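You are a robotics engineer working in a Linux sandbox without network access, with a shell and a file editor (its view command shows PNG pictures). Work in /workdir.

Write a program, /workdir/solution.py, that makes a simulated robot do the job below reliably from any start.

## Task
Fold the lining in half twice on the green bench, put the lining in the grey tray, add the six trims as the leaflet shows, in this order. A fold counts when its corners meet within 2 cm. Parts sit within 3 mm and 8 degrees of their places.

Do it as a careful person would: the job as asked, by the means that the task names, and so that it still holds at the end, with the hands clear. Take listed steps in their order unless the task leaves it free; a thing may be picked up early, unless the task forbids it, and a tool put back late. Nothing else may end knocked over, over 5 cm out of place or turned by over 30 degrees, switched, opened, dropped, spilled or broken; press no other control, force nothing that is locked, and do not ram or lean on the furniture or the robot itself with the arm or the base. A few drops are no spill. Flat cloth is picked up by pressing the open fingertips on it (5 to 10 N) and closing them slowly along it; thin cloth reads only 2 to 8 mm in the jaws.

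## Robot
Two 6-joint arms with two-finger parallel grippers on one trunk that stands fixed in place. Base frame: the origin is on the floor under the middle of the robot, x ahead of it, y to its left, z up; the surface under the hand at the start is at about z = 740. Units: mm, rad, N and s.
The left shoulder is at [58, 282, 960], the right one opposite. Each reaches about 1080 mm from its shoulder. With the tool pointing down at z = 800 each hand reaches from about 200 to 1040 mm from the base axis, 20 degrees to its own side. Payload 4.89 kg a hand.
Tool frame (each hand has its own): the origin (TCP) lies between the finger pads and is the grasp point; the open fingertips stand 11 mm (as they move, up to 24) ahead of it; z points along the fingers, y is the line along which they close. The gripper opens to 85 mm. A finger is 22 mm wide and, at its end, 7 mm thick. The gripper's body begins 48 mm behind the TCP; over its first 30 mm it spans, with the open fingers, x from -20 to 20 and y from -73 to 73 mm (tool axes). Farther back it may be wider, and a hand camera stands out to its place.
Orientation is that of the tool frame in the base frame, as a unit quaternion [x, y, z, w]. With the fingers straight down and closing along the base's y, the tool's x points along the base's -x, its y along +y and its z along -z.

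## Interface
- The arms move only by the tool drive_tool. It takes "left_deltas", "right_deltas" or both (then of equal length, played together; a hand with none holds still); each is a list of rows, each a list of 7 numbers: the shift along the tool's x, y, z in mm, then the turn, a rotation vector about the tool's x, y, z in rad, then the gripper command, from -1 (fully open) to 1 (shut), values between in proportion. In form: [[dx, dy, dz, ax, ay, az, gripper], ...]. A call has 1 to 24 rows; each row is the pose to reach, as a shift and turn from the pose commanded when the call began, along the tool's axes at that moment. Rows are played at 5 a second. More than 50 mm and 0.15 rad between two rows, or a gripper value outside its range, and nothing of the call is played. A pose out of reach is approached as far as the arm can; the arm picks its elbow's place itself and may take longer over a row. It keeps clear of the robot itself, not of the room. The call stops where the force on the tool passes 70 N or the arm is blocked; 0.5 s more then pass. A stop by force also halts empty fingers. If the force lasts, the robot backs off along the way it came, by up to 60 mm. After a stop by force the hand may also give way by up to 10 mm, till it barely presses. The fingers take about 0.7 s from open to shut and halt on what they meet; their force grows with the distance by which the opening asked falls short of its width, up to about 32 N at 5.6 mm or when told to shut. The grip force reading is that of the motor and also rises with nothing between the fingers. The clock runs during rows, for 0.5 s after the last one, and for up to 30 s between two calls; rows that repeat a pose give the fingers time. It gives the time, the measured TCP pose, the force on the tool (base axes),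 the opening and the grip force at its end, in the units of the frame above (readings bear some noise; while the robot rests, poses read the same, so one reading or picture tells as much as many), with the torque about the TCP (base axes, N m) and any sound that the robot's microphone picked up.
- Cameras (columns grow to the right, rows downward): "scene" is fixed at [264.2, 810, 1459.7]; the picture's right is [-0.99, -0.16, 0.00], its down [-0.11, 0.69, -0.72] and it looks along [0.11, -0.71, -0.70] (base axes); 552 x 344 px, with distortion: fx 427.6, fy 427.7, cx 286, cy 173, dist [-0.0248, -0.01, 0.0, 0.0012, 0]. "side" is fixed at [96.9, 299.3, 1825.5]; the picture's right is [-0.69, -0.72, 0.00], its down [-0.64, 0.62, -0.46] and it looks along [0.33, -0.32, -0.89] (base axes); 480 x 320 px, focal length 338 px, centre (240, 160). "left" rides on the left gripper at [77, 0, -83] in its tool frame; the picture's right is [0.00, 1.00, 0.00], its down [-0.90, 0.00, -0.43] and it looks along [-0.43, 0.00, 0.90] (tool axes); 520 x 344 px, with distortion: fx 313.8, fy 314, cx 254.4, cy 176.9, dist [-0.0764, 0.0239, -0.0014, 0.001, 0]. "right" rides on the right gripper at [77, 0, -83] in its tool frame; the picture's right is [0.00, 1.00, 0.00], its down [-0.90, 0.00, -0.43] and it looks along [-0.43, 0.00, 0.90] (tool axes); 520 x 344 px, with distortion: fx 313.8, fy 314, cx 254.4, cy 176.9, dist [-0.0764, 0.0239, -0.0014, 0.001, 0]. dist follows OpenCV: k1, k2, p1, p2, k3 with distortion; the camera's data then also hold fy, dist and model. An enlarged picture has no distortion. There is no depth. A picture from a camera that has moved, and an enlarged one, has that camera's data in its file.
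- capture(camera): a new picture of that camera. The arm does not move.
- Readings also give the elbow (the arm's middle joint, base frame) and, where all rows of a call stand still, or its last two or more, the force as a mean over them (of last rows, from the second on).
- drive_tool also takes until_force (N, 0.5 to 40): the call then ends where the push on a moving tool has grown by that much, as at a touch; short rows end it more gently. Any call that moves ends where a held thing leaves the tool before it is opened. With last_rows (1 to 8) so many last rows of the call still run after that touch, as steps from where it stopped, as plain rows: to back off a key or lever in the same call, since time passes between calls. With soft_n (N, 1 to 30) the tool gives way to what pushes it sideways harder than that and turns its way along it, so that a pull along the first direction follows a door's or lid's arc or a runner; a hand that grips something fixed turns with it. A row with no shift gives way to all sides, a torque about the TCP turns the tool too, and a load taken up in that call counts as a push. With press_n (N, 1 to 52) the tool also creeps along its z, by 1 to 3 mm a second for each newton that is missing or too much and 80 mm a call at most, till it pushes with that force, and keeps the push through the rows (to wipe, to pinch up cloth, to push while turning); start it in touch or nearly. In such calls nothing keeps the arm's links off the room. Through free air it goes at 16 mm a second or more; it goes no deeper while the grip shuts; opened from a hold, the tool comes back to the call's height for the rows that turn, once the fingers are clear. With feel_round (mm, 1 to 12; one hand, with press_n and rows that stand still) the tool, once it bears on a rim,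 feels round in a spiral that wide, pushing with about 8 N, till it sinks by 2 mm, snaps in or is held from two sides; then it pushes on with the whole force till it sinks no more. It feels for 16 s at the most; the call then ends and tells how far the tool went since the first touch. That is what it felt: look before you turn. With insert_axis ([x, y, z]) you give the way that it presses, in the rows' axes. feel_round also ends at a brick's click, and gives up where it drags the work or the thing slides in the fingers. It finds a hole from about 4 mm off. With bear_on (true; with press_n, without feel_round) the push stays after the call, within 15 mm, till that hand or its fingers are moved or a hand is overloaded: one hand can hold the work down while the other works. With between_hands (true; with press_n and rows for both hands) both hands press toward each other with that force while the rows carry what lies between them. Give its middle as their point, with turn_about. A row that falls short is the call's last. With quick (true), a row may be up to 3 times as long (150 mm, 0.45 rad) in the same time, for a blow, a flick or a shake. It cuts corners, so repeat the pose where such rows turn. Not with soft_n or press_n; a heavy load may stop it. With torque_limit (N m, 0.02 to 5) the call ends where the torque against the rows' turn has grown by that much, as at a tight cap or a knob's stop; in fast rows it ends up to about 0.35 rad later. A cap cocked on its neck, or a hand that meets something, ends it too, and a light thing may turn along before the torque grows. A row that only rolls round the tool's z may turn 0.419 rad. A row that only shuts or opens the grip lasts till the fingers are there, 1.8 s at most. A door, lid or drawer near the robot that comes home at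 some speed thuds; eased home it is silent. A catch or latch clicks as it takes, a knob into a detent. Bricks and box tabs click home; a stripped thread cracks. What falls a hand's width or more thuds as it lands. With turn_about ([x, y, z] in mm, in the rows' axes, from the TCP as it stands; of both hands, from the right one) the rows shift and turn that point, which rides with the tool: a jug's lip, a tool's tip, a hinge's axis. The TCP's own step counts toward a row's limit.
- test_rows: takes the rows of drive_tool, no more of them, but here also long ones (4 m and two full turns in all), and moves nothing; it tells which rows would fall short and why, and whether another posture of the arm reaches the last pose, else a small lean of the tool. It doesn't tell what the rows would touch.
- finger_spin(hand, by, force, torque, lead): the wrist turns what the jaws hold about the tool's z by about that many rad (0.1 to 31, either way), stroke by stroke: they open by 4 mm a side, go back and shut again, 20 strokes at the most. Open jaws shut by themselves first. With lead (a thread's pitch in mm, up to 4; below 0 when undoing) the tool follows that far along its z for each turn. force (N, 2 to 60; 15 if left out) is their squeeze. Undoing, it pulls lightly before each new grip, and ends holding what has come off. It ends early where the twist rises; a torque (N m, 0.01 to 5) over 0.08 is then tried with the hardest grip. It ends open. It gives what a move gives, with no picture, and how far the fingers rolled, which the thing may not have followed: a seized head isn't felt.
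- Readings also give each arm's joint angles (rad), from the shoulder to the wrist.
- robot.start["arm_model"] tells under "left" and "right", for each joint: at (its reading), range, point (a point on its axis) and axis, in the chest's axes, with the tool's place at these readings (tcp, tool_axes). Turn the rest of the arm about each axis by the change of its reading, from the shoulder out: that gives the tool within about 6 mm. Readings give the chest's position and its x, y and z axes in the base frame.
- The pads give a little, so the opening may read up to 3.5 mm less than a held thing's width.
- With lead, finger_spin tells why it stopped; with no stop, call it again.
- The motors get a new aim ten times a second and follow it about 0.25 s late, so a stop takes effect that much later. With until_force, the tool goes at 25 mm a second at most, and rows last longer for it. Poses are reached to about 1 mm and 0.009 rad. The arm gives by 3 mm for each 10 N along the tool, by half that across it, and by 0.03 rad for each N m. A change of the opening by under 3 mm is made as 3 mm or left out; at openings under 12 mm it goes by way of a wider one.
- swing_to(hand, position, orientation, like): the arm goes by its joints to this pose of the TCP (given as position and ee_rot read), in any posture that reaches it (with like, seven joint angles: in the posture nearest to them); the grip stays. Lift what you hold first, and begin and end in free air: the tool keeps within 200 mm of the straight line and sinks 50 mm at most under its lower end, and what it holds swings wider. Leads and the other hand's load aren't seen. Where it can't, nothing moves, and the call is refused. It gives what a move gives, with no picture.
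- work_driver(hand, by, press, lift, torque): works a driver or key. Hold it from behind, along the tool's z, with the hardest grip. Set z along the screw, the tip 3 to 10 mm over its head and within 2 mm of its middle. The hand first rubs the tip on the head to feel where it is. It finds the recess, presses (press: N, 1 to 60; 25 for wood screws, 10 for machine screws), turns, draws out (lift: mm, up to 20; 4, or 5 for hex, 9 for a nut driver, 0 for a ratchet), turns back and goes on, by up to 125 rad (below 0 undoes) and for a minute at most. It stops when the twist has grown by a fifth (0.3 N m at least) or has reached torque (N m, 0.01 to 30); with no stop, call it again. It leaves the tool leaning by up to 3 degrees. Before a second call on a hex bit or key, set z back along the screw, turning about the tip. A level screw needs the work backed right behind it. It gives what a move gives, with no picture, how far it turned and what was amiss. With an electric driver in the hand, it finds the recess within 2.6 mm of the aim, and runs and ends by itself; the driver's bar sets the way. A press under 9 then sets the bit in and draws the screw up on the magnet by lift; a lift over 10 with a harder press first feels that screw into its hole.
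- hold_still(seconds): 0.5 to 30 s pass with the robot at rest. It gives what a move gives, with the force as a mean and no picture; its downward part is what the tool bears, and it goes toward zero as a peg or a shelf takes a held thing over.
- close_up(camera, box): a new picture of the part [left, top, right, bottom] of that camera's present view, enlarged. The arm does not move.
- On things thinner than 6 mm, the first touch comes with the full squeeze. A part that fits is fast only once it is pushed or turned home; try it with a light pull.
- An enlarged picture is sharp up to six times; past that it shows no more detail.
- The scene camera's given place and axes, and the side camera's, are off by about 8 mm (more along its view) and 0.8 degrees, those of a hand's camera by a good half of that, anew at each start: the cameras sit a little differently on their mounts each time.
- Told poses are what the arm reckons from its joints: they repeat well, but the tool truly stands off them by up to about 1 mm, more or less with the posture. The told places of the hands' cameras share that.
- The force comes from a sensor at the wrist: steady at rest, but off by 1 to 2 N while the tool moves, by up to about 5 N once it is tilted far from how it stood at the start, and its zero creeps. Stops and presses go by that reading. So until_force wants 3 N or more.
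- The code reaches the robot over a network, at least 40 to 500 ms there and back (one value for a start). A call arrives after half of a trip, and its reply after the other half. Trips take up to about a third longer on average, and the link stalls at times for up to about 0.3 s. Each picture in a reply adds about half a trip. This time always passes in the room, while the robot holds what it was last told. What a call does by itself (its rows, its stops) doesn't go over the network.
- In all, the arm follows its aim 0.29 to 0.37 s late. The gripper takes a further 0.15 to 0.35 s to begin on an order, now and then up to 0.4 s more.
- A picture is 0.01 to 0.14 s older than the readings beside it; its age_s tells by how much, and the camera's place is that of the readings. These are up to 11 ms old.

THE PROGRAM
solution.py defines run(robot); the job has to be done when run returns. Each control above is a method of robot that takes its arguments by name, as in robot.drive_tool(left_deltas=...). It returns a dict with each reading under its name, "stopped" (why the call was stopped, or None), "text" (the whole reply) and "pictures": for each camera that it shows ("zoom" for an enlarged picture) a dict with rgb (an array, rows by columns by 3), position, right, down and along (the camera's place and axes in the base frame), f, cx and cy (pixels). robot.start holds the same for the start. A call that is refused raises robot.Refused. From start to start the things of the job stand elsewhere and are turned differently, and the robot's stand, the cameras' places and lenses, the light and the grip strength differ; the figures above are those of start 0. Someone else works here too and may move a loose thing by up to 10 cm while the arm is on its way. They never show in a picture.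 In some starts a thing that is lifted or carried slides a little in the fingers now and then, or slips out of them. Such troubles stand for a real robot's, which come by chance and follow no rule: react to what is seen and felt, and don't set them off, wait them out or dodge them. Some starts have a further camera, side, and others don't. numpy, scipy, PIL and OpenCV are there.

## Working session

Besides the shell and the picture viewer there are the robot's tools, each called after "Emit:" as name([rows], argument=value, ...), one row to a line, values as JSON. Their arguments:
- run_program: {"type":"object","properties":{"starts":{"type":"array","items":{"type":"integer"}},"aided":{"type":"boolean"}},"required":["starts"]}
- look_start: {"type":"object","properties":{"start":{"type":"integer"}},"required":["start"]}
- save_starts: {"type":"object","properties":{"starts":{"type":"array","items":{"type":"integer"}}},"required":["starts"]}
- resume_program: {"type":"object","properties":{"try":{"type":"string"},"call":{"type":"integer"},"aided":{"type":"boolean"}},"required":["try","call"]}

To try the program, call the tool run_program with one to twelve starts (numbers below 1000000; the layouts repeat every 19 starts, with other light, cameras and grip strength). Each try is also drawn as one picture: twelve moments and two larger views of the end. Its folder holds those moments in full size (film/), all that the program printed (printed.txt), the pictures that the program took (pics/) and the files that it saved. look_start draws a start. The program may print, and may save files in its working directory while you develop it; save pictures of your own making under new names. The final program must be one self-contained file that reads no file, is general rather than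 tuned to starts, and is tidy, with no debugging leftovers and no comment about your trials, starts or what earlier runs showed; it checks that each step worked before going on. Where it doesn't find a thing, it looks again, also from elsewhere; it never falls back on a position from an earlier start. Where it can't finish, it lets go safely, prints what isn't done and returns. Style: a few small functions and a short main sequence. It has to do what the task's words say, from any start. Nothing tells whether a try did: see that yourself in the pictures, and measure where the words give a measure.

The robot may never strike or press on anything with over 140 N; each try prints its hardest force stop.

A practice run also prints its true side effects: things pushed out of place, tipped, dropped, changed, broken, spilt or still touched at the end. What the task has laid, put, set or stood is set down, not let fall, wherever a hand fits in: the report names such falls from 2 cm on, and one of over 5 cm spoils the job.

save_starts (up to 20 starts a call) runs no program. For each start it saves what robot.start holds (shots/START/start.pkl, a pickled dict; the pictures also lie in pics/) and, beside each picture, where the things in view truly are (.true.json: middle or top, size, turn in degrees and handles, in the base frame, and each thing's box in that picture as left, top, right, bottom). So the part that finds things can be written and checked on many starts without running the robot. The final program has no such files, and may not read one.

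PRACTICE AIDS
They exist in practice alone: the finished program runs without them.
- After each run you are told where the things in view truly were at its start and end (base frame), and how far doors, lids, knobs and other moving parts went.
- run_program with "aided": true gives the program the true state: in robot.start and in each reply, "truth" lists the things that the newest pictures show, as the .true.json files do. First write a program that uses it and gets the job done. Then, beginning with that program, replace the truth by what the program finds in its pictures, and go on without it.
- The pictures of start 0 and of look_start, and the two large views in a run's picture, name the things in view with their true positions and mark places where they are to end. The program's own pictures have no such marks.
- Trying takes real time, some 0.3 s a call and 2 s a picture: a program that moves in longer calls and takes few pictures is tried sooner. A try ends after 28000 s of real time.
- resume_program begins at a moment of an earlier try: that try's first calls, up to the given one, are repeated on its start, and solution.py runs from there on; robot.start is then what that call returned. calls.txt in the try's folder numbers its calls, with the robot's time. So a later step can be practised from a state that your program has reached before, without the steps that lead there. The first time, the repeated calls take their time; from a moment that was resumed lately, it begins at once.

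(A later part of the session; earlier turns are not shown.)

```bash
cd /workdir; cat dev/dbg.py; cat tmp/seq.py tmp/res tmp/all.py; python3 tmp/seq.py 054 380,383,393 10 140
```

```text
import pickle, time, functools, os
np.set_printoptions(precision=1, suppress=True, linewidth=200)
_log = open('log.txt', 'a'); _t0 = time.time(); _n = [0]; _calls = [0]; _rig = [None]
def log(*a): print(*a, file=_log, flush=True)
def truth(name, state=None):
    return [t for t in (state or _last[0]).get('truth') or [] if t['name'] == name]
_last = [{}]
def st(rig, hands=HANDS):
    return ' '.join(f"{h[0]}{rig.place(h)} F{rig.force(h)} g{rig.gap(h)}/{rig.state[h + '_grip_force']}" for h in hands)
class _Robot:
    def __init__(s, r): s._r = r; s.start = _last[0] = r.start; s.Refused = r.Refused
    def __getattr__(s, k):
        def f(**kw):
            _calls[0] += 1
            r = getattr(s._r, k)(**kw)
            if r.get('truth'): _last[0] = r
            if k in ('capture', 'close_up'):
                _n[0] += 1
                cam = kw['camera']
                pickle.dump({'r': r, 'fix': _rig[0].fix.get(cam) if _rig[0] else None, 'hand': cam}, open(f's{_n[0]:03d}_{cam[0]}.pkl', 'wb'))
                cv2.imwrite(f's{_n[0]:03d}_{cam[0]}.png', next(iter(r['pictures'].values()))['rgb'][:, :, ::-1])
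            elif k != 'test_rows':
                extra = [l for l in r['text'].split('\n') if not any(w in l for w in ('_position', '_ee_rot', '_force', '_torque', '_gap', 'joint', 'elbow', 'chest', 'clock', 'mean force', 'stops so far', 'hardest press'))]
                extra = [l[:260] for l in extra + [l for l in r['text'].split('\n') if 'short' in l or 'reach' in l or 'other arm' in l] if 'stopped in' not in l]
                if r.get('stopped') or extra: log(f"    !call {_calls[0]} {k} {[(a, b) for a, b in kw.items() if 'deltas' not in a]} stopped={str(r.get('stopped'))[:75]} {extra}")
            return r
        return f
_init = Rig.__init__
def _rinit(s, robot):
    _init(s, _Robot(robot)); _rig[0] = s
Rig.__init__ = _rinit
def _short(a):
    if isinstance(a, (Rig, Bench)): return ''
    if isinstance(a, Corner): return f'C{a.place} d{a.doubt:.1f}'
    if isinstance(a, Lining):
        t = truth('lining')
        return f"L area {a.area / 9.6e4:.2f} c{a.centre} size{a.size} fill {a.fill:.3f} rot {heading(a.ahead):.0f} {[_short(c) for c in a.corners()[:4]]}" + (f" TRUE {[[int(x) for x in c] for c in t[0]['own_corners']]} open {t[0]['lies_open']}" if t else '')
    if isinstance(a, dict): return str({k: _short(v) for k, v in a.items()})
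    if isinstance(a, (tuple, list)): return '(' + ' '.join(_short(v) for v in a) + ')'
    if isinstance(a, np.ndarray) and a.size > 6: return ''
    if isinstance(a, float): return f'{a:.1f}'
    if hasattr(a, '__dict__'): return type(a).__name__ + str({k: _short(v) for k, v in a.__dict__.items() if isinstance(v, (float, int, str, np.ndarray)) and np.size(v) < 7})
    return str(a)
def trace(*names, state=()):
    for name in names + tuple(state):
        def wrap(f, name=name):
            def g(*a, **k):
                c = _calls[0]
                try: r = f(*a, **k)
                except Failed as e: log(f'{name} FAILED {e}'); raise
                rig = _rig[0]
                log(f"[{c}-{_calls[0]} s{_n[0]} t{rig.state['clock']:.0f} r{time.time() - _t0:.0f}] {name} {' '.join(_short(x) for x in a)} {_short(k) if k else ''} -> {_short(r) if r is not None else ''}", st(rig) if name in state else '')
                return r
            return g
        if name in globals(): globals()[name] = wrap(globals()[name])
def keep(rig, bench, **more):
    pickle.dump(dict(fix=rig.fix, bench=bench.__dict__, **more), open('keep.pkl', 'wb'))
def restore(rig, run):
    import glob
    k = pickle.load(open(glob.glob(f'/workdir/runs/{run}/keep.pkl')[0], 'rb'))
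    rig.fix = k['fix']; b = Bench.__new__(Bench); b.__dict__.update(k['bench'])
    for h in HANDS: rig.opening[h] = 0. if rig.state[h + '_grip_force'] > 8 else rig.gap(h)
    return b
def variant(table, name):
    import fcntl
    with open(f'/workdir/tmp/count_{name}', 'a+') as f:
        fcntl.flock(f, fcntl.LOCK_EX); f.seek(0); n = len(f.read()); f.write('x')
    v = table[n % len(table)]; log('VARIANT', n, v); return v
def tcorners():
    return np.array(truth('lining')[0]['own_corners'])
def tlog(tag):
    t = truth('lining')[0]; c = tcorners()
    log(tag, [[int(x) for x in p] for p in c], 'sides', [int(np.linalg.norm(c[i] - c[i - 1])) for i in range(4)], 'open', t['lies_open'], 'top', t['top_z'], {k: v for k, v in t.items() if k not in ('name', 'centre', 'corners', 'top_z', 'own_corners', 'lies_open', 'box')})

def spread():
    c = tcorners(); return int(max(np.linalg.norm(a - b) for a in c for b in c))
def rel(tag):
    c = tcorners(); log('REL', tag, [[int(x) for x in p] for p in c - c.mean(0)], 'at', c.mean(0).astype(int), 'spread', spread(), 'top', truth('lining')[0]['top_z'])
def note(tag, *a):
    rig = _rig[0]
    if tag in ('free', 'pressed'): log('  NOTE', tag, st(rig))
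    elif tag == 'hang':
        rig.look('left'); log('  NOTE hang', [[int(x) for x in c - rig.tips('left') * [1, 0, 1]] for c in tcorners()])
    elif tag in ('held', 'down'):
        rig.look('left'); c = tcorners(); k = np.argsort(np.linalg.norm(c - rig.tips('left'), axis=1))
        log('  NOTE', tag, [(c[i] - rig.tips('left')) @ rig.axes('left') for i in k[:2]], st(rig))
    else: log('  NOTE', tag, *a, 'TRUE', [[int(x) for x in p] for p in tcorners()] if truth('lining') else '')
def layout(robot):
    import json, glob
    mine = {t['name']: np.array(t['centre']) for t in robot.start['truth'] if 'centre' in t}
    def far(n):
        things = json.load(open(glob.glob(f'/workdir/shots/{n}/**/*scene*.true.json', recursive=True)[0]))['things']
        return sum(np.linalg.norm(mine[t['name']] - t['centre']) for t in things if t['name'] in ('lining', 'zip tape roll') and t['name'] in mine)
    return min(range(19), key=far)
import sys,glob,pickle,cv2,numpy as np,re
exec(open('/workdir/dev/p1_core.py').read()); exec(open('/workdir/dev/p2_clothsee.py').read())
# usage: seq.py run starts ncols : plan crops of each find_lining result
run=sys.argv[1]; n=int(sys.argv[3]); S=int(sys.argv[4]) if len(sys.argv)>4 else 220; rows=[]
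for s in sys.argv[2].split(','):
    d=glob.glob(f'/workdir/runs/{run}_start{s}')[0]; ims=[]
    for l in open(d+'/log.txt'):
        m=re.match(r'\[\d+-\d+ s(\d+).*find_lining.*c\[ *([-\d.]+) +([-\d.]+) *\] size',l)
        if m and len(ims)<n:
            k=pickle.load(open(glob.glob(f'{d}/s{int(m[1]):03d}_?.pkl')[0],'rb')); v=View(next(iter(k['r']['pictures'].values())),k['fix'])
            c=np.array([float(m[2]),float(m[3])]); im=v.plan(c-220,[440,440],742,440/S)[::-1,::-1,::-1].copy()[:S,:S]
            cv2.putText(im,f'{s} s{m[1]}',(2,12),0,.4,(255,255,255)); ims.append(im)
    rows.append(np.hstack(ims+[np.zeros((S,S,3),np.uint8)]*(n-len(ims))))
cv2.imwrite('/workdir/tmp/a.png',np.vstack(rows))
#!/bin/bash
for d in /workdir/runs/$1_*; do echo == ${d##*start} $(grep VARIANT $d/log.txt | cut -c9-) acts: $(grep -E "\] (best_pull|square_up|unrolling.*-> \()|FAILED" $d/log.txt | sed -E 's/.*\] unrolling.*/u/; s/.*\] best_pull.*/p/; s/.*\] square_up.*/Q/; s/.*lay_out.*True.*/F/; s/.*lay_out.*False.*/C/; s/.*FAILED.*/x/' | tr -d '\n'); grep RESULT $d/log.txt | grep -v "RESULT spread" | sed -E 's/ +/ /g; s/L area [0-9.]+ c\[[^]]*\]//; s/(strip \w+|flat) .*sides/\1/; s/(REL )?RESULT//' | cut -c1-170; done
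import cv2,glob,numpy as np,sys
# all.py 'glob' ncols [idx,...] : the pictures of one run
d=sorted(glob.glob('/workdir/runs/'+sys.argv[1]))[-1]; n=int(sys.argv[2]); f=sorted(glob.glob(d+'/s[0-9]*.png'))
if len(sys.argv)>3: f=[f[int(i)] for i in sys.argv[3].split(',') if int(i)<len(f)]
W=min(1400//n,520);H=W*344//520; ims=[]
for x in f:
    im=cv2.resize(cv2.imread(x),(W,H),interpolation=cv2.INTER_AREA); cv2.putText(im,x.split('/')[-1][:-4],(3,12),0,.4,(0,255,255)); ims.append(im)
while len(ims)%n: ims.append(np.zeros((H,W,3),np.uint8))
cv2.imwrite('/workdir/tmp/a.png',np.vstack([np.hstack(ims[i:i+n]) for i in range(0,len(ims),n)]))
```

View /workdir/tmp/a.png

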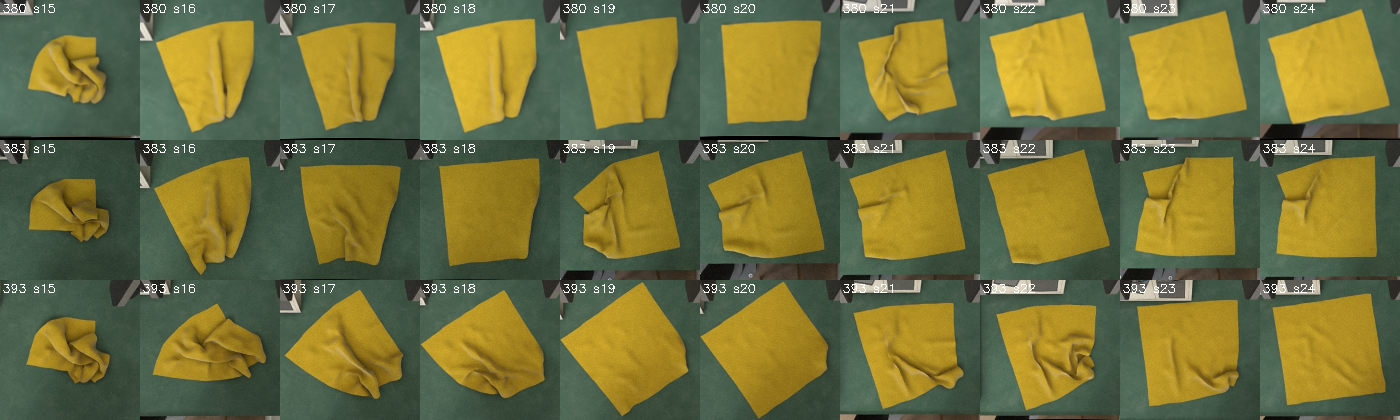

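```bash
cd /workdir; tmp/res 054; cut -c1-260 runs/054_start393/log.txt | head -70
```

```text
== 380 0 acts: ppxpppQpppQuppppupux
 FAILED the lining could not be spread flat l[ 449.7 379.6 1079.9] F[-0.8 0.8 0.5] g85.3/0.1 r[ 533.4 -244.7 1151.1] F[ 0. -0.2 -1.7] g84.8/0.0
== 382 0 acts: pppppQuppxx
 flat [311, 304, 315, 316] open 0.98 top 750.0 {}
 strip True [7, 314, 10, 318] open 0.52 top 755.0 {}
 FAILED the corners of the lining were not found l[549.7 67.7 909.2] F[-0.2 0.6 2.6] g60.1/0.2 r[ 418.5 -109.6 898.4] F[-2.2 1.9 -0.9] g2.0/33.7
== 383 1 acts: pppQpppQppQppppQppx
 FAILED the lining could not be spread flat l[ 449.5 380.1 1080.9] F[-0.6 -0.6 0.6] g85.0/0.0 r[ 634.8 -368.1 1151.6] F[-2.7 -0.1 0. ] g85.0/0.1
== 384 0 acts: pppppppupQpxxx
 flat [297, 255, 312, 315] open 0.95 top 758.0 {}
 FAILED the lining is not in the fingers l[371.5 -76.1 765.3] F[-0.5 -0.9 5. ] g2.0/37.6 r[ 378.1 -356.4 765.7] F[0.7 1. 1.5] g0.0/30.7
== 387 1 acts: ppppppQp
 flat [285, 313, 311, 313] open 0.95 top 756.0 {}
 strip True [314, 7, 317, 5] open 0.51 top 755.0 {}
 packet  size[169.9 160.2] fill 0.953 rot 4 [[5, 2, 0], [4, 1, 0], [-3, -3, 0], [-6, 0, 0]] at [ 500 -252 741] spread 11 top 760.0
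 tray  size[162.5 159.4] fill 0.939 rot -5 [[-7, 15, 1], [7, -4, 0], [2, -6, 0], [-1, -4, -1]] at [432 -6 748] spread 25 top 779.0
== 388 0 acts: ppppQQppppppQppp
 flat [299, 305, 314, 316] open 0.96 top 752.0 {}
 strip True [313, 11, 318, 10] open 0.5 top 757.0 {}
 packet  size[162.8 160.6] fill 0.970 rot 6 [[0, 1, 1], [0, -1, 1], [1, -3, -1], [-1, 3, -1]] at [ 489 -200 742] spread 6 top 755.0
 tray  size[182.9 173.2] fill 0.827 rot -7 [[30, 58, 1], [-12, -21, 0], [-9, -21, 0], [-9, -14, -1]] at [475 31 748] spread 90 top 771.0
== 389 1 acts: pppppQpuppppppQpQpx
 FAILED the lining could not be spread flat l[ 449.5 380.9 1079.8] F[-1. -0.5 -0.6] g85.1/0.1 r[ 488.1 -168.6 1151.5] F[ 0.9 -0.3 0.8] g85.1/0.1
== 390 0 acts: pppppQuppQpxx
 flat [312, 309, 313, 312] open 0.98 top 746.0 {}
 strip True [4, 313, 5, 314] open 0.5 top 754.0 {}
 FAILED the corners of the lining were not found l[551. 25.5 908.2] F[0.7 3.3 1.8] g59.9/0.1 r[ 418.8 -151.2 898.6] F[-1. 4.3 -3. ] g2.0/33.7
== 392 0 acts: pppppuppppupppQpppx
 FAILED the lining could not be spread flat l[ 449.6 380.2 1078.7] F[-0.1 0. -0.1] g85.1/0.1 r[ 611.3 -297.4 1150.9] F[ 1. 0.4 -0.9] g85.1/0.0
== 393 1 acts: pppppQuppQpQpppQppx
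 FAILED the lining could not be spread flat l[ 448.9 379.7 1079.9] F[ 0. -0.5 -0.1] g85.2/0.0 r[ 538.9 -249. 1152.4] F[-0.6 -0.6 0.1] g85.2/0.0
== 395 1 acts: pppppQpxx
 flat [313, 306, 311, 316] open 0.96 top 749.0 {}
 strip True [4, 313, 7, 318] open 0.5 top 754.0 {}
 FAILED the corners of the lining were not found l[552.3 16.2 907. ] F[-0.5 1. 0.1] g60.0/0.1 r[ 420.2 -159.5 898.7] F[0.5 0.9 2. ] g2.1/33.9
== 397 1 acts: ppppQppQupppQpQpppx
 FAILED the lining could not be spread flat l[ 449.5 380.2 1079.9] F[ 0.1 0. -0.3] g85.1/0.0 r[ 522.9 -202.4 1151.4] F[-1.4 0.4 -0.7] g85.1/0.1
VARIANT 1
[0-44 s14 t59 r54] survey   ->  
site [ 405.4 -174.2] spot [ 440. -378.] wall -726.0
[44-47 s15 t63 r57] find_lining  [ 440. -378.]  -> L area 0.38 c[ 460.1 -436.5] size[203.7 248.8] fill 0.727 rot -21 ['C[ 414.  -302.6] d1.0', 'C[ 355.2 -453.4] d3.1', 'C[ 548.4 -516.4] d3.2', 'C[ 443.8 -560.9] d4.0'] TRUE [[422, -498, 741], [353, -455, 741], 
[47-47 s15 t63 r57] best_pull  L area 0.38 c[ 460.1 -436.5] size[203.7 248.8] fill 0.727 rot -21 ['C[ 414.  -302.6] d1.0', 'C[ 355.2 -453.4] d3.1', 'C[ 548.4 -516.4] d3.2', 'C[ 443.8 -560.9] d4.0'] TRUE [[422, -498, 741], [353, -455, 741], [413, -302, 741], [5
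[47-52 s15 t75 r83] slide  0.0 ([ 423.6 -317.9] ) ([ 354.8 -173.4] )  ->  l[ 448.9  379.8 1079.9] F[ 0.2  0.3 -0.1] g85.2/0.1 r[ 354.8 -173.8  824.1] F[-0.4  0.1  0.3] g0.0/31.8
[52-56 s16 t79 r88] find_lining  [ 425.7 -364.3]  -> L area 0.59 c[ 421.  -341.2] size[246.  348.1] fill 0.656 rot -6 ['C[ 343.2 -164.6] d0.9', 'C[ 563.7 -365.2] d1.0', 'C[ 381.2 -516.5] d3.7', 'C[ 333.9 -469.4] d4.7'] TRUE [[415, -487, 741], [341, -452, 743],
[56-56 s16 t79 r88] best_pull  L area 0.59 c[ 421.  -341.2] size[246.  348.1] fill 0.656 rot -6 ['C[ 343.2 -164.6] d0.9', 'C[ 563.7 -365.2] d1.0', 'C[ 381.2 -516.5] d3.7', 'C[ 333.9 -469.4] d4.7'] TRUE [[415, -487, 741], [341, -452, 743], [342, -163, 741], [56
[56-61 s16 t89 r103] slide  0.0 ([ 546.2 -361.1] ) ([ 648.6 -401.2] )  ->  l[ 448.9  379.8 1079.9] F[ 0.4 -0.8  0.8] g85.2/0.1 r[ 647.7 -400.3  823.7] F[0.5 0.  0.3] g0.0/31.5
[61-65 s17 t94 r108] find_lining  [ 472.2 -361.3]  -> L area 0.77 c[ 477.2 -370.8] size[311.4 313. ] fill 0.761 rot 42 ['C[ 663.8 -402.4] d0.8', 'C[ 459.1 -169.1] d0.9', 'C[ 387.6 -532.3] d1.9', 'C[ 461.4 -538.7] d4.1'] TRUE [[420, -500, 741], [337, -442, 761]
[65-65 s17 t94 r108] best_pull  L area 0.77 c[ 477.2 -370.8] size[311.4 313. ] fill 0.761 rot 42 ['C[ 663.8 -402.4] d0.8', 'C[ 459.1 -169.1] d0.9', 'C[ 387.6 -532.3] d1.9', 'C[ 461.4 -538.7] d4.1'] TRUE [[420, -500, 741], [337, -442, 761], [459, -168, 741], [6
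[65-70 s17 t104 r128] slide  0.0 ([ 397.9 -517.5] ) ([ 360.9 -577. ] )  ->  l[ 448.9  379.8 1079.9] F[0.4 0.4 0.6] g85.2/0.0 r[ 359.7 -576.2  823.9] F[ 0.5 -0.3  0.3] g0.0/28.5
[70-74 s18 t109 r133] find_lining  [ 458.8 -400.5]  -> L area 0.83 c[ 454.4 -417.6] size[312.8 313.1] fill 0.813 rot 32 ['C[ 470.  -204.1] d0.8', 'C[ 639.6 -462.6] d1.0', 'C[ 358.7 -590. ] d1.8', 'C[ 302.5 -466.6] d4.0'] TRUE [[378, -552, 741], [320, -451, 750
[74-74 s18 t109 r133] best_pull  L area 0.83 c[ 454.4 -417.6] size[312.8 313.1] fill 0.813 rot 32 ['C[ 470.  -204.1] d0.8', 'C[ 639.6 -462.6] d1.0', 'C[ 358.7 -590. ] d1.8', 'C[ 302.5 -466.6] d4.0'] TRUE [[378, -552, 741], [320, -451, 750], [471, -203, 741], [
[74-79 s18 t120 r146] slide  0.0 ([ 622.1 -458.4] ) ([ 692.  -462.8] )  ->  l[ 448.9  379.8 1079.9] F[ 0.9 -0.3  1. ] g85.2/0.1 r[ 691.2 -462.6  823.3] F[ 0.3 -1.   0.3] g0.0/29.1
[79-83 s19 t124 r153] find_lining  [ 489.3 -419.8]  -> L area 0.97 c[ 498.5 -426.7] size[315.2 315.7] fill 0.932 rot 35 ['C[ 529.5 -212.1] d0.9', 'C[ 707.8 -467.7] d0.9', 'C[ 430.2 -610.6] d1.9', 'C[ 291.2 -403.2] d2.0'] TRUE [[446, -572, 741], [290, -404, 741
[83-83 s19 t124 r153] best_pull  L area 0.97 c[ 498.5 -426.7] size[315.2 315.7] fill 0.932 rot 35 ['C[ 529.5 -212.1] d0.9', 'C[ 707.8 -467.7] d0.9', 'C[ 430.2 -610.6] d1.9', 'C[ 291.2 -403.2] d2.0'] TRUE [[446, -572, 741], [290, -404, 741], [530, -210, 741], [
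[83-88 s19 t134 r168] slide  0.0 ([ 308.9 -406.3] ) ([ 261.4 -390.7] )  ->  l[ 449.   379.7 1079.9] F[ 0.2 -0.3  0.5] g85.2/0.0 r[ 270.2 -390.9  828.5] F[ 0.4 -0.3 -0.4] g0.0/32.0
[88-92 s20 t139 r174] find_lining  [ 474.7 -418.9]  -> L area 0.99 c[ 480.7 -424. ] size[317.8 313.7] fill 0.955 rot 35 ['C[ 520.7 -209.2] d0.7', 'C[ 265.9 -390.7] d0.9', 'C[ 691.7 -468.3] d0.9', 'C[ 418.3 -603.3] d3.1'] TRUE [[444, -569, 741], [264, -391, 741
[92-98 s20 t154 r198] slide  75.0 ([ 481.5 -426.6] ) ([ 440. -378.] ) ([ 440. -378.] ) ([ 440. -378.] ) ([ 405.4 -174.2] )  ->  l[ 448.9  379.8 1079.9] F[ 0.3 -0.5  0.1] g85.2/0.0 r[ 404.  -174.6  813.6] F[ 0.6 -0.2 -0.3] g75.2/0.1
[92-98 s20 t154 r198] square_up   L area 0.99 c[ 480.7 -424. ] size[317.8 313.7] fill 0.955 rot 35 ['C[ 520.7 -209.2] d0.7', 'C[ 265.9 -390.7] d0.9', 'C[ 691.7 -468.3] d0.9', 'C[ 418.3 -603.3] d3.1'] TRUE [[331, -355, 741], [228, -104, 741], [530, -12, 741], [
[98-102 s21 t158 r202] find_lining  [ 405.4 -174.2]  -> L area 0.85 c[ 415.1 -186.1] size[314.5 310.1] fill 0.837 rot 15 ['C[528.9 -12.5] d0.8', 'C[ 559.3 -321.3] d0.9', 'C[ 230.3 -103.9] d1.0', 'C[ 296.1 -319.4] d3.1'] TRUE [[331, -355, 741], [228, -104, 741]
[102-102 s21 t158 r202] unrolling L area 0.85 c[ 415.1 -186.1] size[314.5 310.1] fill 0.837 rot 15 ['C[528.9 -12.5] d0.8', 'C[ 559.3 -321.3] d0.9', 'C[ 230.3 -103.9] d1.0', 'C[ 296.1 -319.4] d3.1'] TRUE [[331, -355, 741], [228, -104, 741], [530, -12, 741], [56
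[102-107 s21 t168 r221] slide  0.0 ([ 344.4 -340. ] ) ([ 387.1 -287. ] )  ->  l[ 448.9  379.8 1079.9] F[ 0.9 -0.7  0.3] g85.2/0.0 r[ 386.6 -287.2  825.5] F[ 0.1 -0.1  0.5] g0.0/29.7
[107-111 s22 t172 r226] find_lining  [ 436.5 -159.6]  -> L area 0.80 c[ 419.  -175.9] size[314.8 307.7] fill 0.789 rot 16 ['C[528.3 -10.4] d0.6', 'C[ 230.5 -103.4] d0.9', 'C[ 554.3 -320.3] d0.9', 'C[ 336.8 -314.8] d4.0'] TRUE [[367, -318, 741], [228, -103, 741
[111-111 s22 t172 r226] best_pull  L area 0.80 c[ 419.  -175.9] size[314.8 307.7] fill 0.789 rot 16 ['C[528.3 -10.4] d0.6', 'C[ 230.5 -103.4] d0.9', 'C[ 554.3 -320.3] d0.9', 'C[ 336.8 -314.8] d4.0'] TRUE [[367, -318, 741], [228, -103, 741], [530, -10, 741], [5
[111-116 s22 t182 r244] slide  0.0 ([ 542.4 -306.7] ) ([ 582.7 -351.2] )  ->  l[ 449.   379.7 1079.9] F[0.7 0.  0.7] g85.2/0.0 r[ 581.6 -350.9  822.9] F[0.6 0.  0.6] g0.0/30.1
[116-120 s23 t187 r249] find_lining  [ 439.1 -198.1]  -> L area 0.94 c[ 440.5 -213.3] size[315.6 316.1] fill 0.905 rot 5 ['C[574.1 -50.6] d0.7', 'C[ 594.  -362.6] d0.9', 'C[264.6 -88.8] d0.9', 'C[ 327.7 -352.9] d5.4'] TRUE [[324, -352, 741], [262, -88, 741], [
[120-120 s23 t187 r249] best_pull  L area 0.94 c[ 440.5 -213.3] size[315.6 316.1] fill 0.905 rot 5 ['C[574.1 -50.6] d0.7', 'C[ 594.  -362.6] d0.9', 'C[264.6 -88.8] d0.9', 'C[ 327.7 -352.9] d5.4'] TRUE [[324, -352, 741], [262, -88, 741], [576, -50, 741], [594, 
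[120-125 s23 t197 r266] slide  0.0 ([ 338.8 -338.7] ) ([ 300.5 -409. ] )  ->  l[ 449.   379.7 1079.9] F[0.4 0.  0.6] g85.2/0.1 r[ 305.3 -409.4  826.6] F[ 0.7 -0.3  0.5] g0.0/31.8
[125-129 s24 t201 r271] find_lining  [ 421.3 -248.4]  -> L area 1.01 c[ 421.1 -247.5] size[315.4 316.7] fill 0.975 rot 8 ['C[551.4 -70.1] d0.6', 'C[ 247.8 -116.6] d1.0', 'C[ 594.3 -376.5] d1.1', 'C[ 288.4 -421.2] d1.4'] TRUE [[288, -424, 741], [246, -116, 741]
[129-134 s24 t211 r285] slide  75.0 ([ 420.1 -248.1] ) ([ 405.4 -174.2] )  ->  l[ 449.   379.8 1079.9] F[ 0.5 -0.7  0. ] g85.2/0.0 r[ 405.8 -174.2  813.2] F[ 0.5 -0.2  0. ] g75.2/0.1
[129-134 s24 t211 r285] square_up   L area 1.01 c[ 421.1 -247.5] size[315.4 316.7] fill 0.975 rot 8 ['C[551.4 -70.1] d0.6', 'C[ 247.8 -116.6] d1.0', 'C[ 594.3 -376.5] d1.1', 'C[ 288.4 -421.2] d1.4'] TRUE [[277, -348, 741], [241, -76, 741], [551, -24, 741], [55
[134-138 s25 t216 r290] find_lining  [ 405.4 -174.2]  -> L area 0.89 c[ 414.1 -188.4] size[314.2 312.4] fill 0.873 rot 6 ['C[549.6 -24.1] d0.7', 'C[242.5 -76.1] d0.9', 'C[ 551.1 -335.9] d1.0', 'C[ 276.9 -345.7] d1.5'] TRUE [[277, -348, 741], [241, -76, 741], [
[138-138 s25 t216 r290] best_pull  L area 0.89 c[ 414.1 -188.4] size[314.2 312.4] fill 0.873 rot 6 ['C[549.6 -24.1] d0.7', 'C[242.5 -76.1] d0.9', 'C[ 551.1 -335.9] d1.0', 'C[ 276.9 -345.7] d1.5'] TRUE [[277, -348, 741], [241, -76, 741], [551, -24, 741], [552, 
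[138-143 s25 t225 r307] slide  0.0 ([ 539.4 -322.3] ) ([ 572.7 -359.6] )  ->  l[ 448.9  379.8 1079.9] F[ 0.6 -0.3  0.2] g85.2/0.0 r[ 571.9 -359.3  824.1] F[ 0.6 -0.4  0.2] g0.0/31.9
[143-147 s26 t229 r313] find_lining  [ 430.8 -207. ]  -> L area 1.02 c[ 429. -218.] size[318.1 316.5] fill 0.970 rot 0 ['C[581.7 -58.1] d0.7', 'C[271.8 -67.5] d0.9', 'C[ 583.4 -371.7] d0.9', 'C[ 273.6 -369.1] d1.2'] TRUE [[273, -371, 741], [270, -66, 741], [58
[147-153 s26 t247 r356] slide  75.0 ([ 427.7 -215.3] ) ([ 440. -378.] ) ([ 440. -378.] ) ([ 440. -378.] ) ([ 405.4 -174.2] )  ->  l[ 448.9  379.7 1079.9] F[-0.2  0.2  0.8] g85.2/0.0 r[ 404.6 -174.2  813.7] F[ 0.7 -0.1 -0.5] g74.8/0.0
[147-153 s26 t247 r356] square_up   L area 1.02 c[ 429. -218.] size[318.1 316.5] fill 0.970 rot 0 ['C[581.7 -58.1] d0.7', 'C[271.8 -67.5] d0.9', 'C[ 583.4 -371.7] d0.9', 'C[ 273.6 -369.1] d1.2'] TRUE [[450, -365, 741], [235, -293, 741], [343, 3, 741], [562, -2
[153-157 s27 t252 r362] find_lining  [ 405.4 -174.2]  -> L area 0.72 c[ 390.9 -194.3] size[297.9 310.7] fill 0.748 rot -28 ['C[344.2   1.8] d0.8', 'C[ 236.6 -291. ] d0.8', 'C[ 449.7 -362.8] d2.4', 'C[ 560.8 -220. ] d2.5'] TRUE [[450, -365, 741], [235, -293, 74
[157-157 s27 t252 r362] best_pull  L area 0.72 c[ 390.9 -194.3] size[297.9 310.7] fill 0.748 rot -28 ['C[344.2   1.8] d0.8', 'C[ 236.6 -291. ] d0.8', 'C[ 449.7 -362.8] d2.4', 'C[ 560.8 -220. ] d2.5'] TRUE [[450, -365, 741], [235, -293, 741], [343, 3, 741], [56
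[157-162 s27 t262 r383] slide  0.0 ([ 449.2 -344.8] ) ([ 463.6 -423.5] )  ->  l[ 448.9  379.8 1079.9] F[0.5 0.1 0.2] g85.2/0.1 r[ 463.  -423.9  824.2] F[ 0.5 -0.5  0.6] g0.0/30.1
[162-166 s28 t266 r391] find_lining  [ 398.2 -233.6]  -> L area 0.85 c[ 405.2 -230.6] size[321.4 300. ] fill 0.845 rot -32 ['C[358.  -20.9] d0.6', 'C[ 221.6 -286. ] d0.9', 'C[ 589.8 -227.6] d0.9', 'C[ 464.1 -439.7] d1.4'] TRUE [[465, -442, 741], [220, -288, 74
[166-166 s28 t266 r391] best_pull  L area 0.85 c[ 405.2 -230.6] size[321.4 300. ] fill 0.845 rot -32 ['C[358.  -20.9] d0.6', 'C[ 221.6 -286. ] d0.9', 'C[ 589.8 -227.6] d0.9', 'C[ 464.1 -439.7] d1.4'] TRUE [[465, -442, 741], [220, -288, 741], [358, -19, 741], [
[166-171 s28 t277 r414] slide  0.0 ([ 422.2 -391.1] ) ([ 392.9 -476.1] )  ->  l[ 448.9  379.7 1079.8] F[0.8 0.1 0.1] g85.2/0.1 r[ 392.1 -476.2  824.3] F[-0.1 -0.4 -0.2] g0.0/30.7
[171-175 s29 t281 r420] find_lining  [ 390.5 -273.1]  -> L area 0.97 c[ 405.6 -301.5] size[315.6 320. ] fill 0.922 rot -34 ['C[355.5 -87.7] d0.7', 'C[ 610.4 -261.4] d1.0', 'C[ 439.5 -520.8] d1.0', 'C[ 379.  -482.7] d4.4'] TRUE [[439, -523, 741], [200, -345, 74
[175-175 s29 t281 r420] best_pull  L area 0.97 c[ 405.6 -301.5] size[315.6 320. ] fill 0.922 rot -34 ['C[355.5 -87.7] d0.7', 'C[ 610.4 -261.4] d1.0', 'C[ 439.5 -520.8] d1.0', 'C[ 379.  -482.7] d4.4'] TRUE [[439, -523, 741], [200, -345, 740], [355, -86, 741], [
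[175-180 s29 t290 r439] slide  0.0 ([ 436.8 -503. ] ) ([ 442.9 -542.6] )  ->  l[ 448.9  379.7 1079.9] F[-0.1 -0.3 -0.4] g85.2/0.0 r[ 442.2 -542.7  824.7] F[ 0.4 -0.5  0.1] g0.0/31.8
[180-184 s30 t295 r446] find_lining  [ 408.6 -321.2]  -> L area 1.00 c[ 408.4 -330.7] size[318.8 318.5] fill 0.942 rot -35 ['C[ 365.8 -114.3] d0.8', 'C[ 616.3 -292.6] d0.9', 'C[ 441.9 -551.8] d1.1', 'C[ 188.  -367.4] d6.2'] TRUE [[442, -554, 741], [198, -356, 
[184-190 s30 t310 r480] slide  75.0 ([ 405.1 -333.3] ) ([ 440. -378.] ) ([ 440. -378.] ) ([ 440. -378.] ) ([ 405.4 -174.2] )  ->  l[ 448.9  379.7 1079.8] F[ 0.8 -0.2  0.2] g85.2/0.1 r[ 404.5 -174.3  813.5] F[-0.4 -1.   0.2] g75.2/0.1
[184-190 s30 t310 r480] square_up   L area 1.00 c[ 408.4 -330.7] size[318.8 318.5] fill 0.942 rot -35 ['C[ 365.8 -114.3] d0.8', 'C[ 616.3 -292.6] d0.9', 'C[ 441.9 -551.8] d1.1', 'C[ 188.  -367.4] d6.2'] TRUE [[352, -377, 741], [235, -114, 741], [535, -14, 741]
[190-194 s31 t314 r486] find_lining  [ 405.4 -174.2]  -> L area 0.85 c[ 423.4 -190.8] size[314.6 311.6] fill 0.828 rot 15 ['C[532.5 -14.4] d0.7', 'C[ 237.  -113.8] d0.9', 'C[ 565.3 -326.2] d0.9', 'C[ 352.3 -374.8] d1.2'] TRUE [[352, -377, 741], [235, -114, 741
[194-194 s31 t314 r486] best_pull  L area 0.85 c[ 423.4 -190.8] size[314.6 311.6] fill 0.828 rot 15 ['C[532.5 -14.4] d0.7', 'C[ 237.  -113.8] d0.9', 'C[ 565.3 -326.2] d0.9', 'C[ 352.3 -374.8] d1.2'] TRUE [[352, -377, 741], [235, -114, 741], [535, -14, 741], [5
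[194-199 s31 t324 r506] slide  0.0 ([ 552.6 -313.4] ) ([ 587.5 -362.2] )  ->  l[ 448.9  379.7 1079.9] F[-0.2  0.2  0.9] g85.2/0.0 r[ 586.3 -362.   823.4] F[-0.4 -0.6  0.1] g0.0/28.9
[199-203 s32 t328 r512] find_lining  [ 440.9 -215.3]  -> L area 0.99 c[ 442.6 -229.2] size[315.8 317.3] fill 0.949 rot 6 ['C[580.4 -59.9] d0.8', 'C[271.5 -96.8] d0.9', 'C[ 600.3 -374.3] d1.0', 'C[ 316.2 -402.7] d1.2'] TRUE [[315, -405, 741], [270, -96, 741], [
[203-203 s32 t328 r512] best_pull  L area 0.99 c[ 442.6 -229.2] size[315.8 317.3] fill 0.949 rot 6 ['C[580.4 -59.9] d0.8', 'C[271.5 -96.8] d0.9', 'C[ 600.3 -374.3] d1.0', 'C[ 316.2 -402.7] d1.2'] TRUE [[315, -405, 741], [270, -96, 741], [583, -60, 741], [601, 
[203-208 s32 t338 r533] slide  0.0 ([ 326.  -387.6] ) ([ 309.4 -424. ] )  ->  l[ 448.9  379.8 1079.9] F[-0.2 -0.3  0.7] g85.2/0.0 r[ 312.5 -424.2  826.5] F[ 0.1 -1.1 -0.7] g0.0/32.4
[208-212 s33 t343 r540] find_lining  [ 434.3 -247.4]  -> L area 1.02 c[ 432.9 -249.2] size[317.  320.1] fill 0.962 rot 8 ['C[563.6 -72.1] d0.6', 'C[ 262.6 -115.9] d1.0', 'C[ 605.5 -377.1] d1.0', 'C[ 297.6 -426.3] d1.0'] TRUE [[296, -428, 741], [260, -116, 741]
RESULT FAILED the lining could not be spread flat l[ 448.9  379.7 1079.9] F[ 0.  -0.5 -0.1] g85.2/0.0 r[ 538.9 -249.  1152.4] F[-0.6 -0.6  0.1] g85.2/0.0
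```

```bash
cd /workdir; tail -7 runs/054_start384/log.txt | cut -c1-420; for s in 382 390 395 387 388; do grep -E "NOTE (guess|corner|held)" runs/054_start$s/log.txt | cut -c1-220; done; grep -B1 -A1 "70 N\|force" runs/054_start380/log.txt | cut -c1-250 | head; python3 - <<'E'
import cv2,glob,numpy as np
def last(s,idx): 
    f=sorted(glob.glob(f'/workdir/runs/054_start{s}/s[0-9]*.png')); return [cv2.resize(cv2.imread(f[i]),(350,232)) for i in idx]
rows=[last(384,[-4,-3,-2,-1]),last(382,[-5,-4,-3,-1]),last(395,[-5,-4,-3,-1]),last(387,[-3,-1])+last(388,[-3,-1])]
cv2.imwrite('/workdir/tmp/a.png',np.vstack([np.hstack(r) for r in rows]))
E
```

```text
[141-141 s26 t209 r271] best_pull  L area 0.97 c[ 409.6 -181. ] size[316.  313.6] fill 0.942 rot 1 ['C[558.5 -23. ] d0.8', 'C[247.  -40.6] d0.9', 'C[ 559.  -333.4] d0.9', 'C[ 261.1 -299.5] d2.5'] TRUE [[288, -282, 741], [247, -39, 741], [561, -21, 741], [562, -336, 741]] open 0.94 ([ 313.5 -549.4] [ 240.9 -327.2])  -> ([ 276.  -289.4] [ 227.7 -340.1]) 
[141-146 s26 t219 r291] slide  0.0 ([ 276.  -289.4] ) ([ 227.7 -340.1] )  ->  l[ 450.3  380.4 1080.5] F[-0.5 -1.1 -1.2] g85.1/0.0 r[ 237.6 -340.   826.4] F[-1.5 -0.5  0.1] g0.0/28.0
[146-150 s27 t224 r295] find_lining  [ 385.4 -206.4]  -> L area 0.99 c[ 375.3 -214. ] size[314.5 313.9] fill 0.959 rot 1 ['C[ 529.1 -365.3] d0.7', 'C[523.1 -54.5] d0.8', 'C[215.5 -69.9] d1.1', 'C[ 221.  -344.1] d1.4'] TRUE [[238, -322, 741], [215, -68, 741], [527, -53, 741], [532, -368, 741]] open 0.95 
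RESULT flat [[238, -322, 741], [215, -68, 741], [527, -53, 741], [532, -368, 741]] sides [297, 255, 312, 315] open 0.95 top 758.0 {}
pinch FAILED the lining is not in the fingers
first_fold FAILED the lining is not in the fingers
RESULT FAILED the lining is not in the fingers l[371.5 -76.1 765.3] F[-0.5 -0.9  5. ] g2.0/37.6 r[ 378.1 -356.4  765.7] F[0.7 1.  1.5] g0.0/30.7
  NOTE guess [460.   -7.6 783.5] TRUE [[507, -335, 741], [491, -25, 771], [490, -18, 778], [513, -329, 741]]
  NOTE guess [460.6 -49.3 783.5] TRUE [[508, -375, 742], [498, -67, 776], [500, -64, 780], [512, -372, 743]]
  NOTE guess [461.8 -58.5 782.5] TRUE [[508, -380, 741], [452, -83, 755], [498, -67, 782], [512, -378, 741]]
  NOTE guess [ 460.1 -106.9  783.1] TRUE [[492, -118, 780], [494, -119, 779], [515, -429, 742], [512, -424, 741]]
  NOTE corner [ 491.6 -119.2  778.6] 0.6670023478325772 [ 422.6 -184.7  886.8] (array([514.2,  77. , 924.2]), array([479.7, 230.4, 886.8]), np.float64(-23.44076298163826)) TRUE [[492, -118, 780], [494, -119, 779], [515, 
  NOTE held [array([-30.4,   2.1, -23.8]), array([-30.1,  -6.1, -23.8])] l[ 477.7 -129.3  803. ] F[1.8 0.5 1.5] g2.0/33.1 r[ 418.3 -209.   898. ] F[-0.9 -0.2  0.7] g2.0/33.7
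  NOTE guess [462.4 -58.5 783.3] TRUE [[438, -97, 749], [443, -100, 750], [512, -387, 741], [508, -378, 741]]
  NOTE corner [440.  -98.1 751.8] 0.7512581019755172 [ 424.  -136.1  886.9] (array([473.6, 103.7, 903.5]), array([435.7, 256.8, 868.4]), np.float64(-22.4981448044804)) TRUE [[438, -97, 749], [443, -100, 750], [512, -387,
  NOTE held [array([-28.1,   1. ,  -1.4]), array([-28.2,  -7.6,  -4.7])] l[ 437.2 -102.3  782.6] F[ 0.2 -0.7 -2.3] g2.0/40.6 r[ 419.3 -160.3  898.1] F[0.3 0.3 0.9] g2.0/43.0
[56-56 s16 t82 r79] best_pull  L area 0.76 c[ 504.1 -397.7] size[305.3 310.2] fill 0.774 rot 20 ['C[ 587.6 -231.4] d0.8', 'C[ 654.8 -534.3] d1.2', 'C[ 309.  -343.7] d2.0', 'C[ 354.3 -464.1] d4.8'] TRUE [[406, -430, 741], [304, -343, 741], [586, -230,
    !call 60 drive_tool [('press_n', 7)] stopped=stopped in row 7 (right hand): the force on the tool passed its limit at 70 []
slide FAILED a hand met something
```

View /workdir/tmp/a.png

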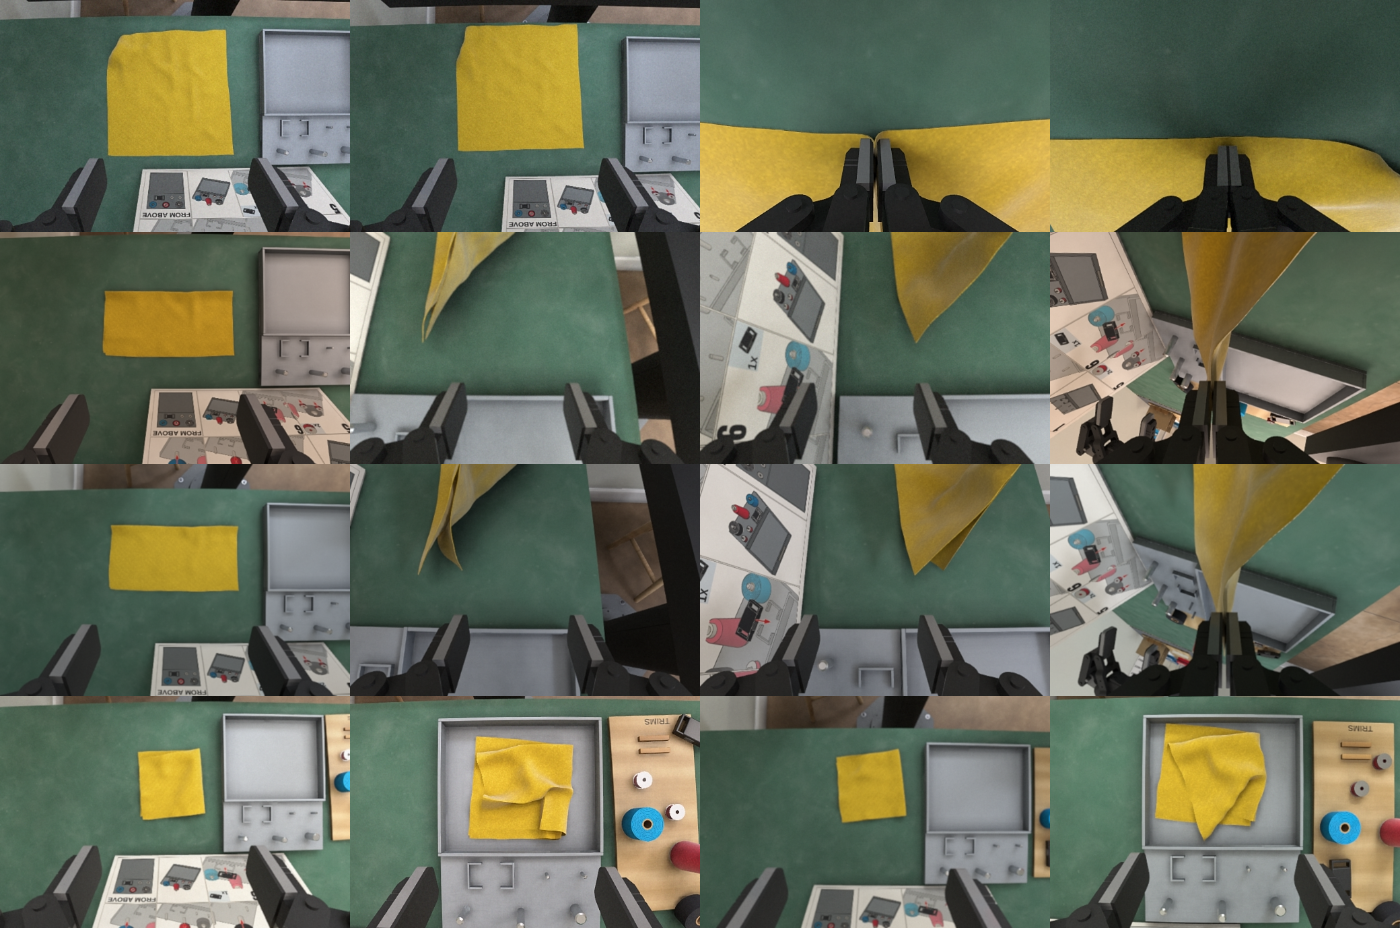

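```bash
cd /workdir; ls dev/old; for d in runs/03[678]_*; do echo $d; grep -iE "tray|REL" $d/log.txt | tail -3 | cut -c1-230; done 2>/dev/null | head -50; cat tmp/load.py
```

```text
base0.py
e1.py
e10.py
e11.py
e12.py
e13.py
e14.py
e15.py
e16.py
e17.py
e18.py
e19.py
e2.py
e20.py
e21.py
e22.py
e23.py
e24.py
e25.py
e26.py
e27.py
e28.py
e29.py
e3.py
e30.py
e31.py
e32.py
e33.py
e4.py
e5.py
e6.py
e7.py
e8.py
e9.py
p1_core.py
p2_clothsee.py
p3_spread.py
p4_layout.py
x1.py
x2.py
x3.py
x4.py
x5.py
x6.py
x7.py
runs/036_start171
REL DOWN [[0, -8, 0], [-5, 17, 0], [3, 0, 0], [1, -8, 0]] at [302 111 747] spread 26
REL END [[-7, 0, 0], [-4, 14, -1], [7, -2, -1], [4, -10, 2]] at [298 119 748] spread 26
REL top 774.0
runs/037_start171
REL DOWN [[0, 1, 1], [-9, 3, -1], [2, -2, -1], [7, -3, 1]] at [386  66 748] spread 18
REL END [[0, 2, 1], [-9, 3, -1], [2, -2, -1], [7, -3, 1]] at [386  66 748] spread 18
REL top 780.0
runs/038_start171
REL DOWN [[-5, 1, 0], [-4, 8, -1], [2, -5, -1], [7, -4, 2]] at [307 103 748] spread 17
REL END [[-4, -1, 0], [-5, 8, 0], [3, -3, 0], [7, -2, 2]] at [309  97 747] spread 17
REL top 775.0
import glob,pickle,re,os,sys,json
for _f in sorted(glob.glob('/workdir/dev/p[0-9]_*.py')): exec(compile(open(_f).read(),_f,'exec'))
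np.set_printoptions(precision=1, suppress=True, linewidth=200)
def views_of(d):
    d=glob.glob('/workdir/runs/'+d)[0]; fx=pickle.load(open(d+'/keep.pkl','rb'))['fix'] if os.path.exists(d+'/keep.pkl') else None; out=[]
    for f in sorted(glob.glob(d+'/s[0-9]*.pkl')):
        k=pickle.load(open(f,'rb')); v=View(next(iter(k['r']['pictures'].values())),fx[k['hand']] if fx else k['fix']); v.truth=k['r'].get('truth'); v.hand=k['hand']; v.r=k['r']; out.append(v)
    return out
```

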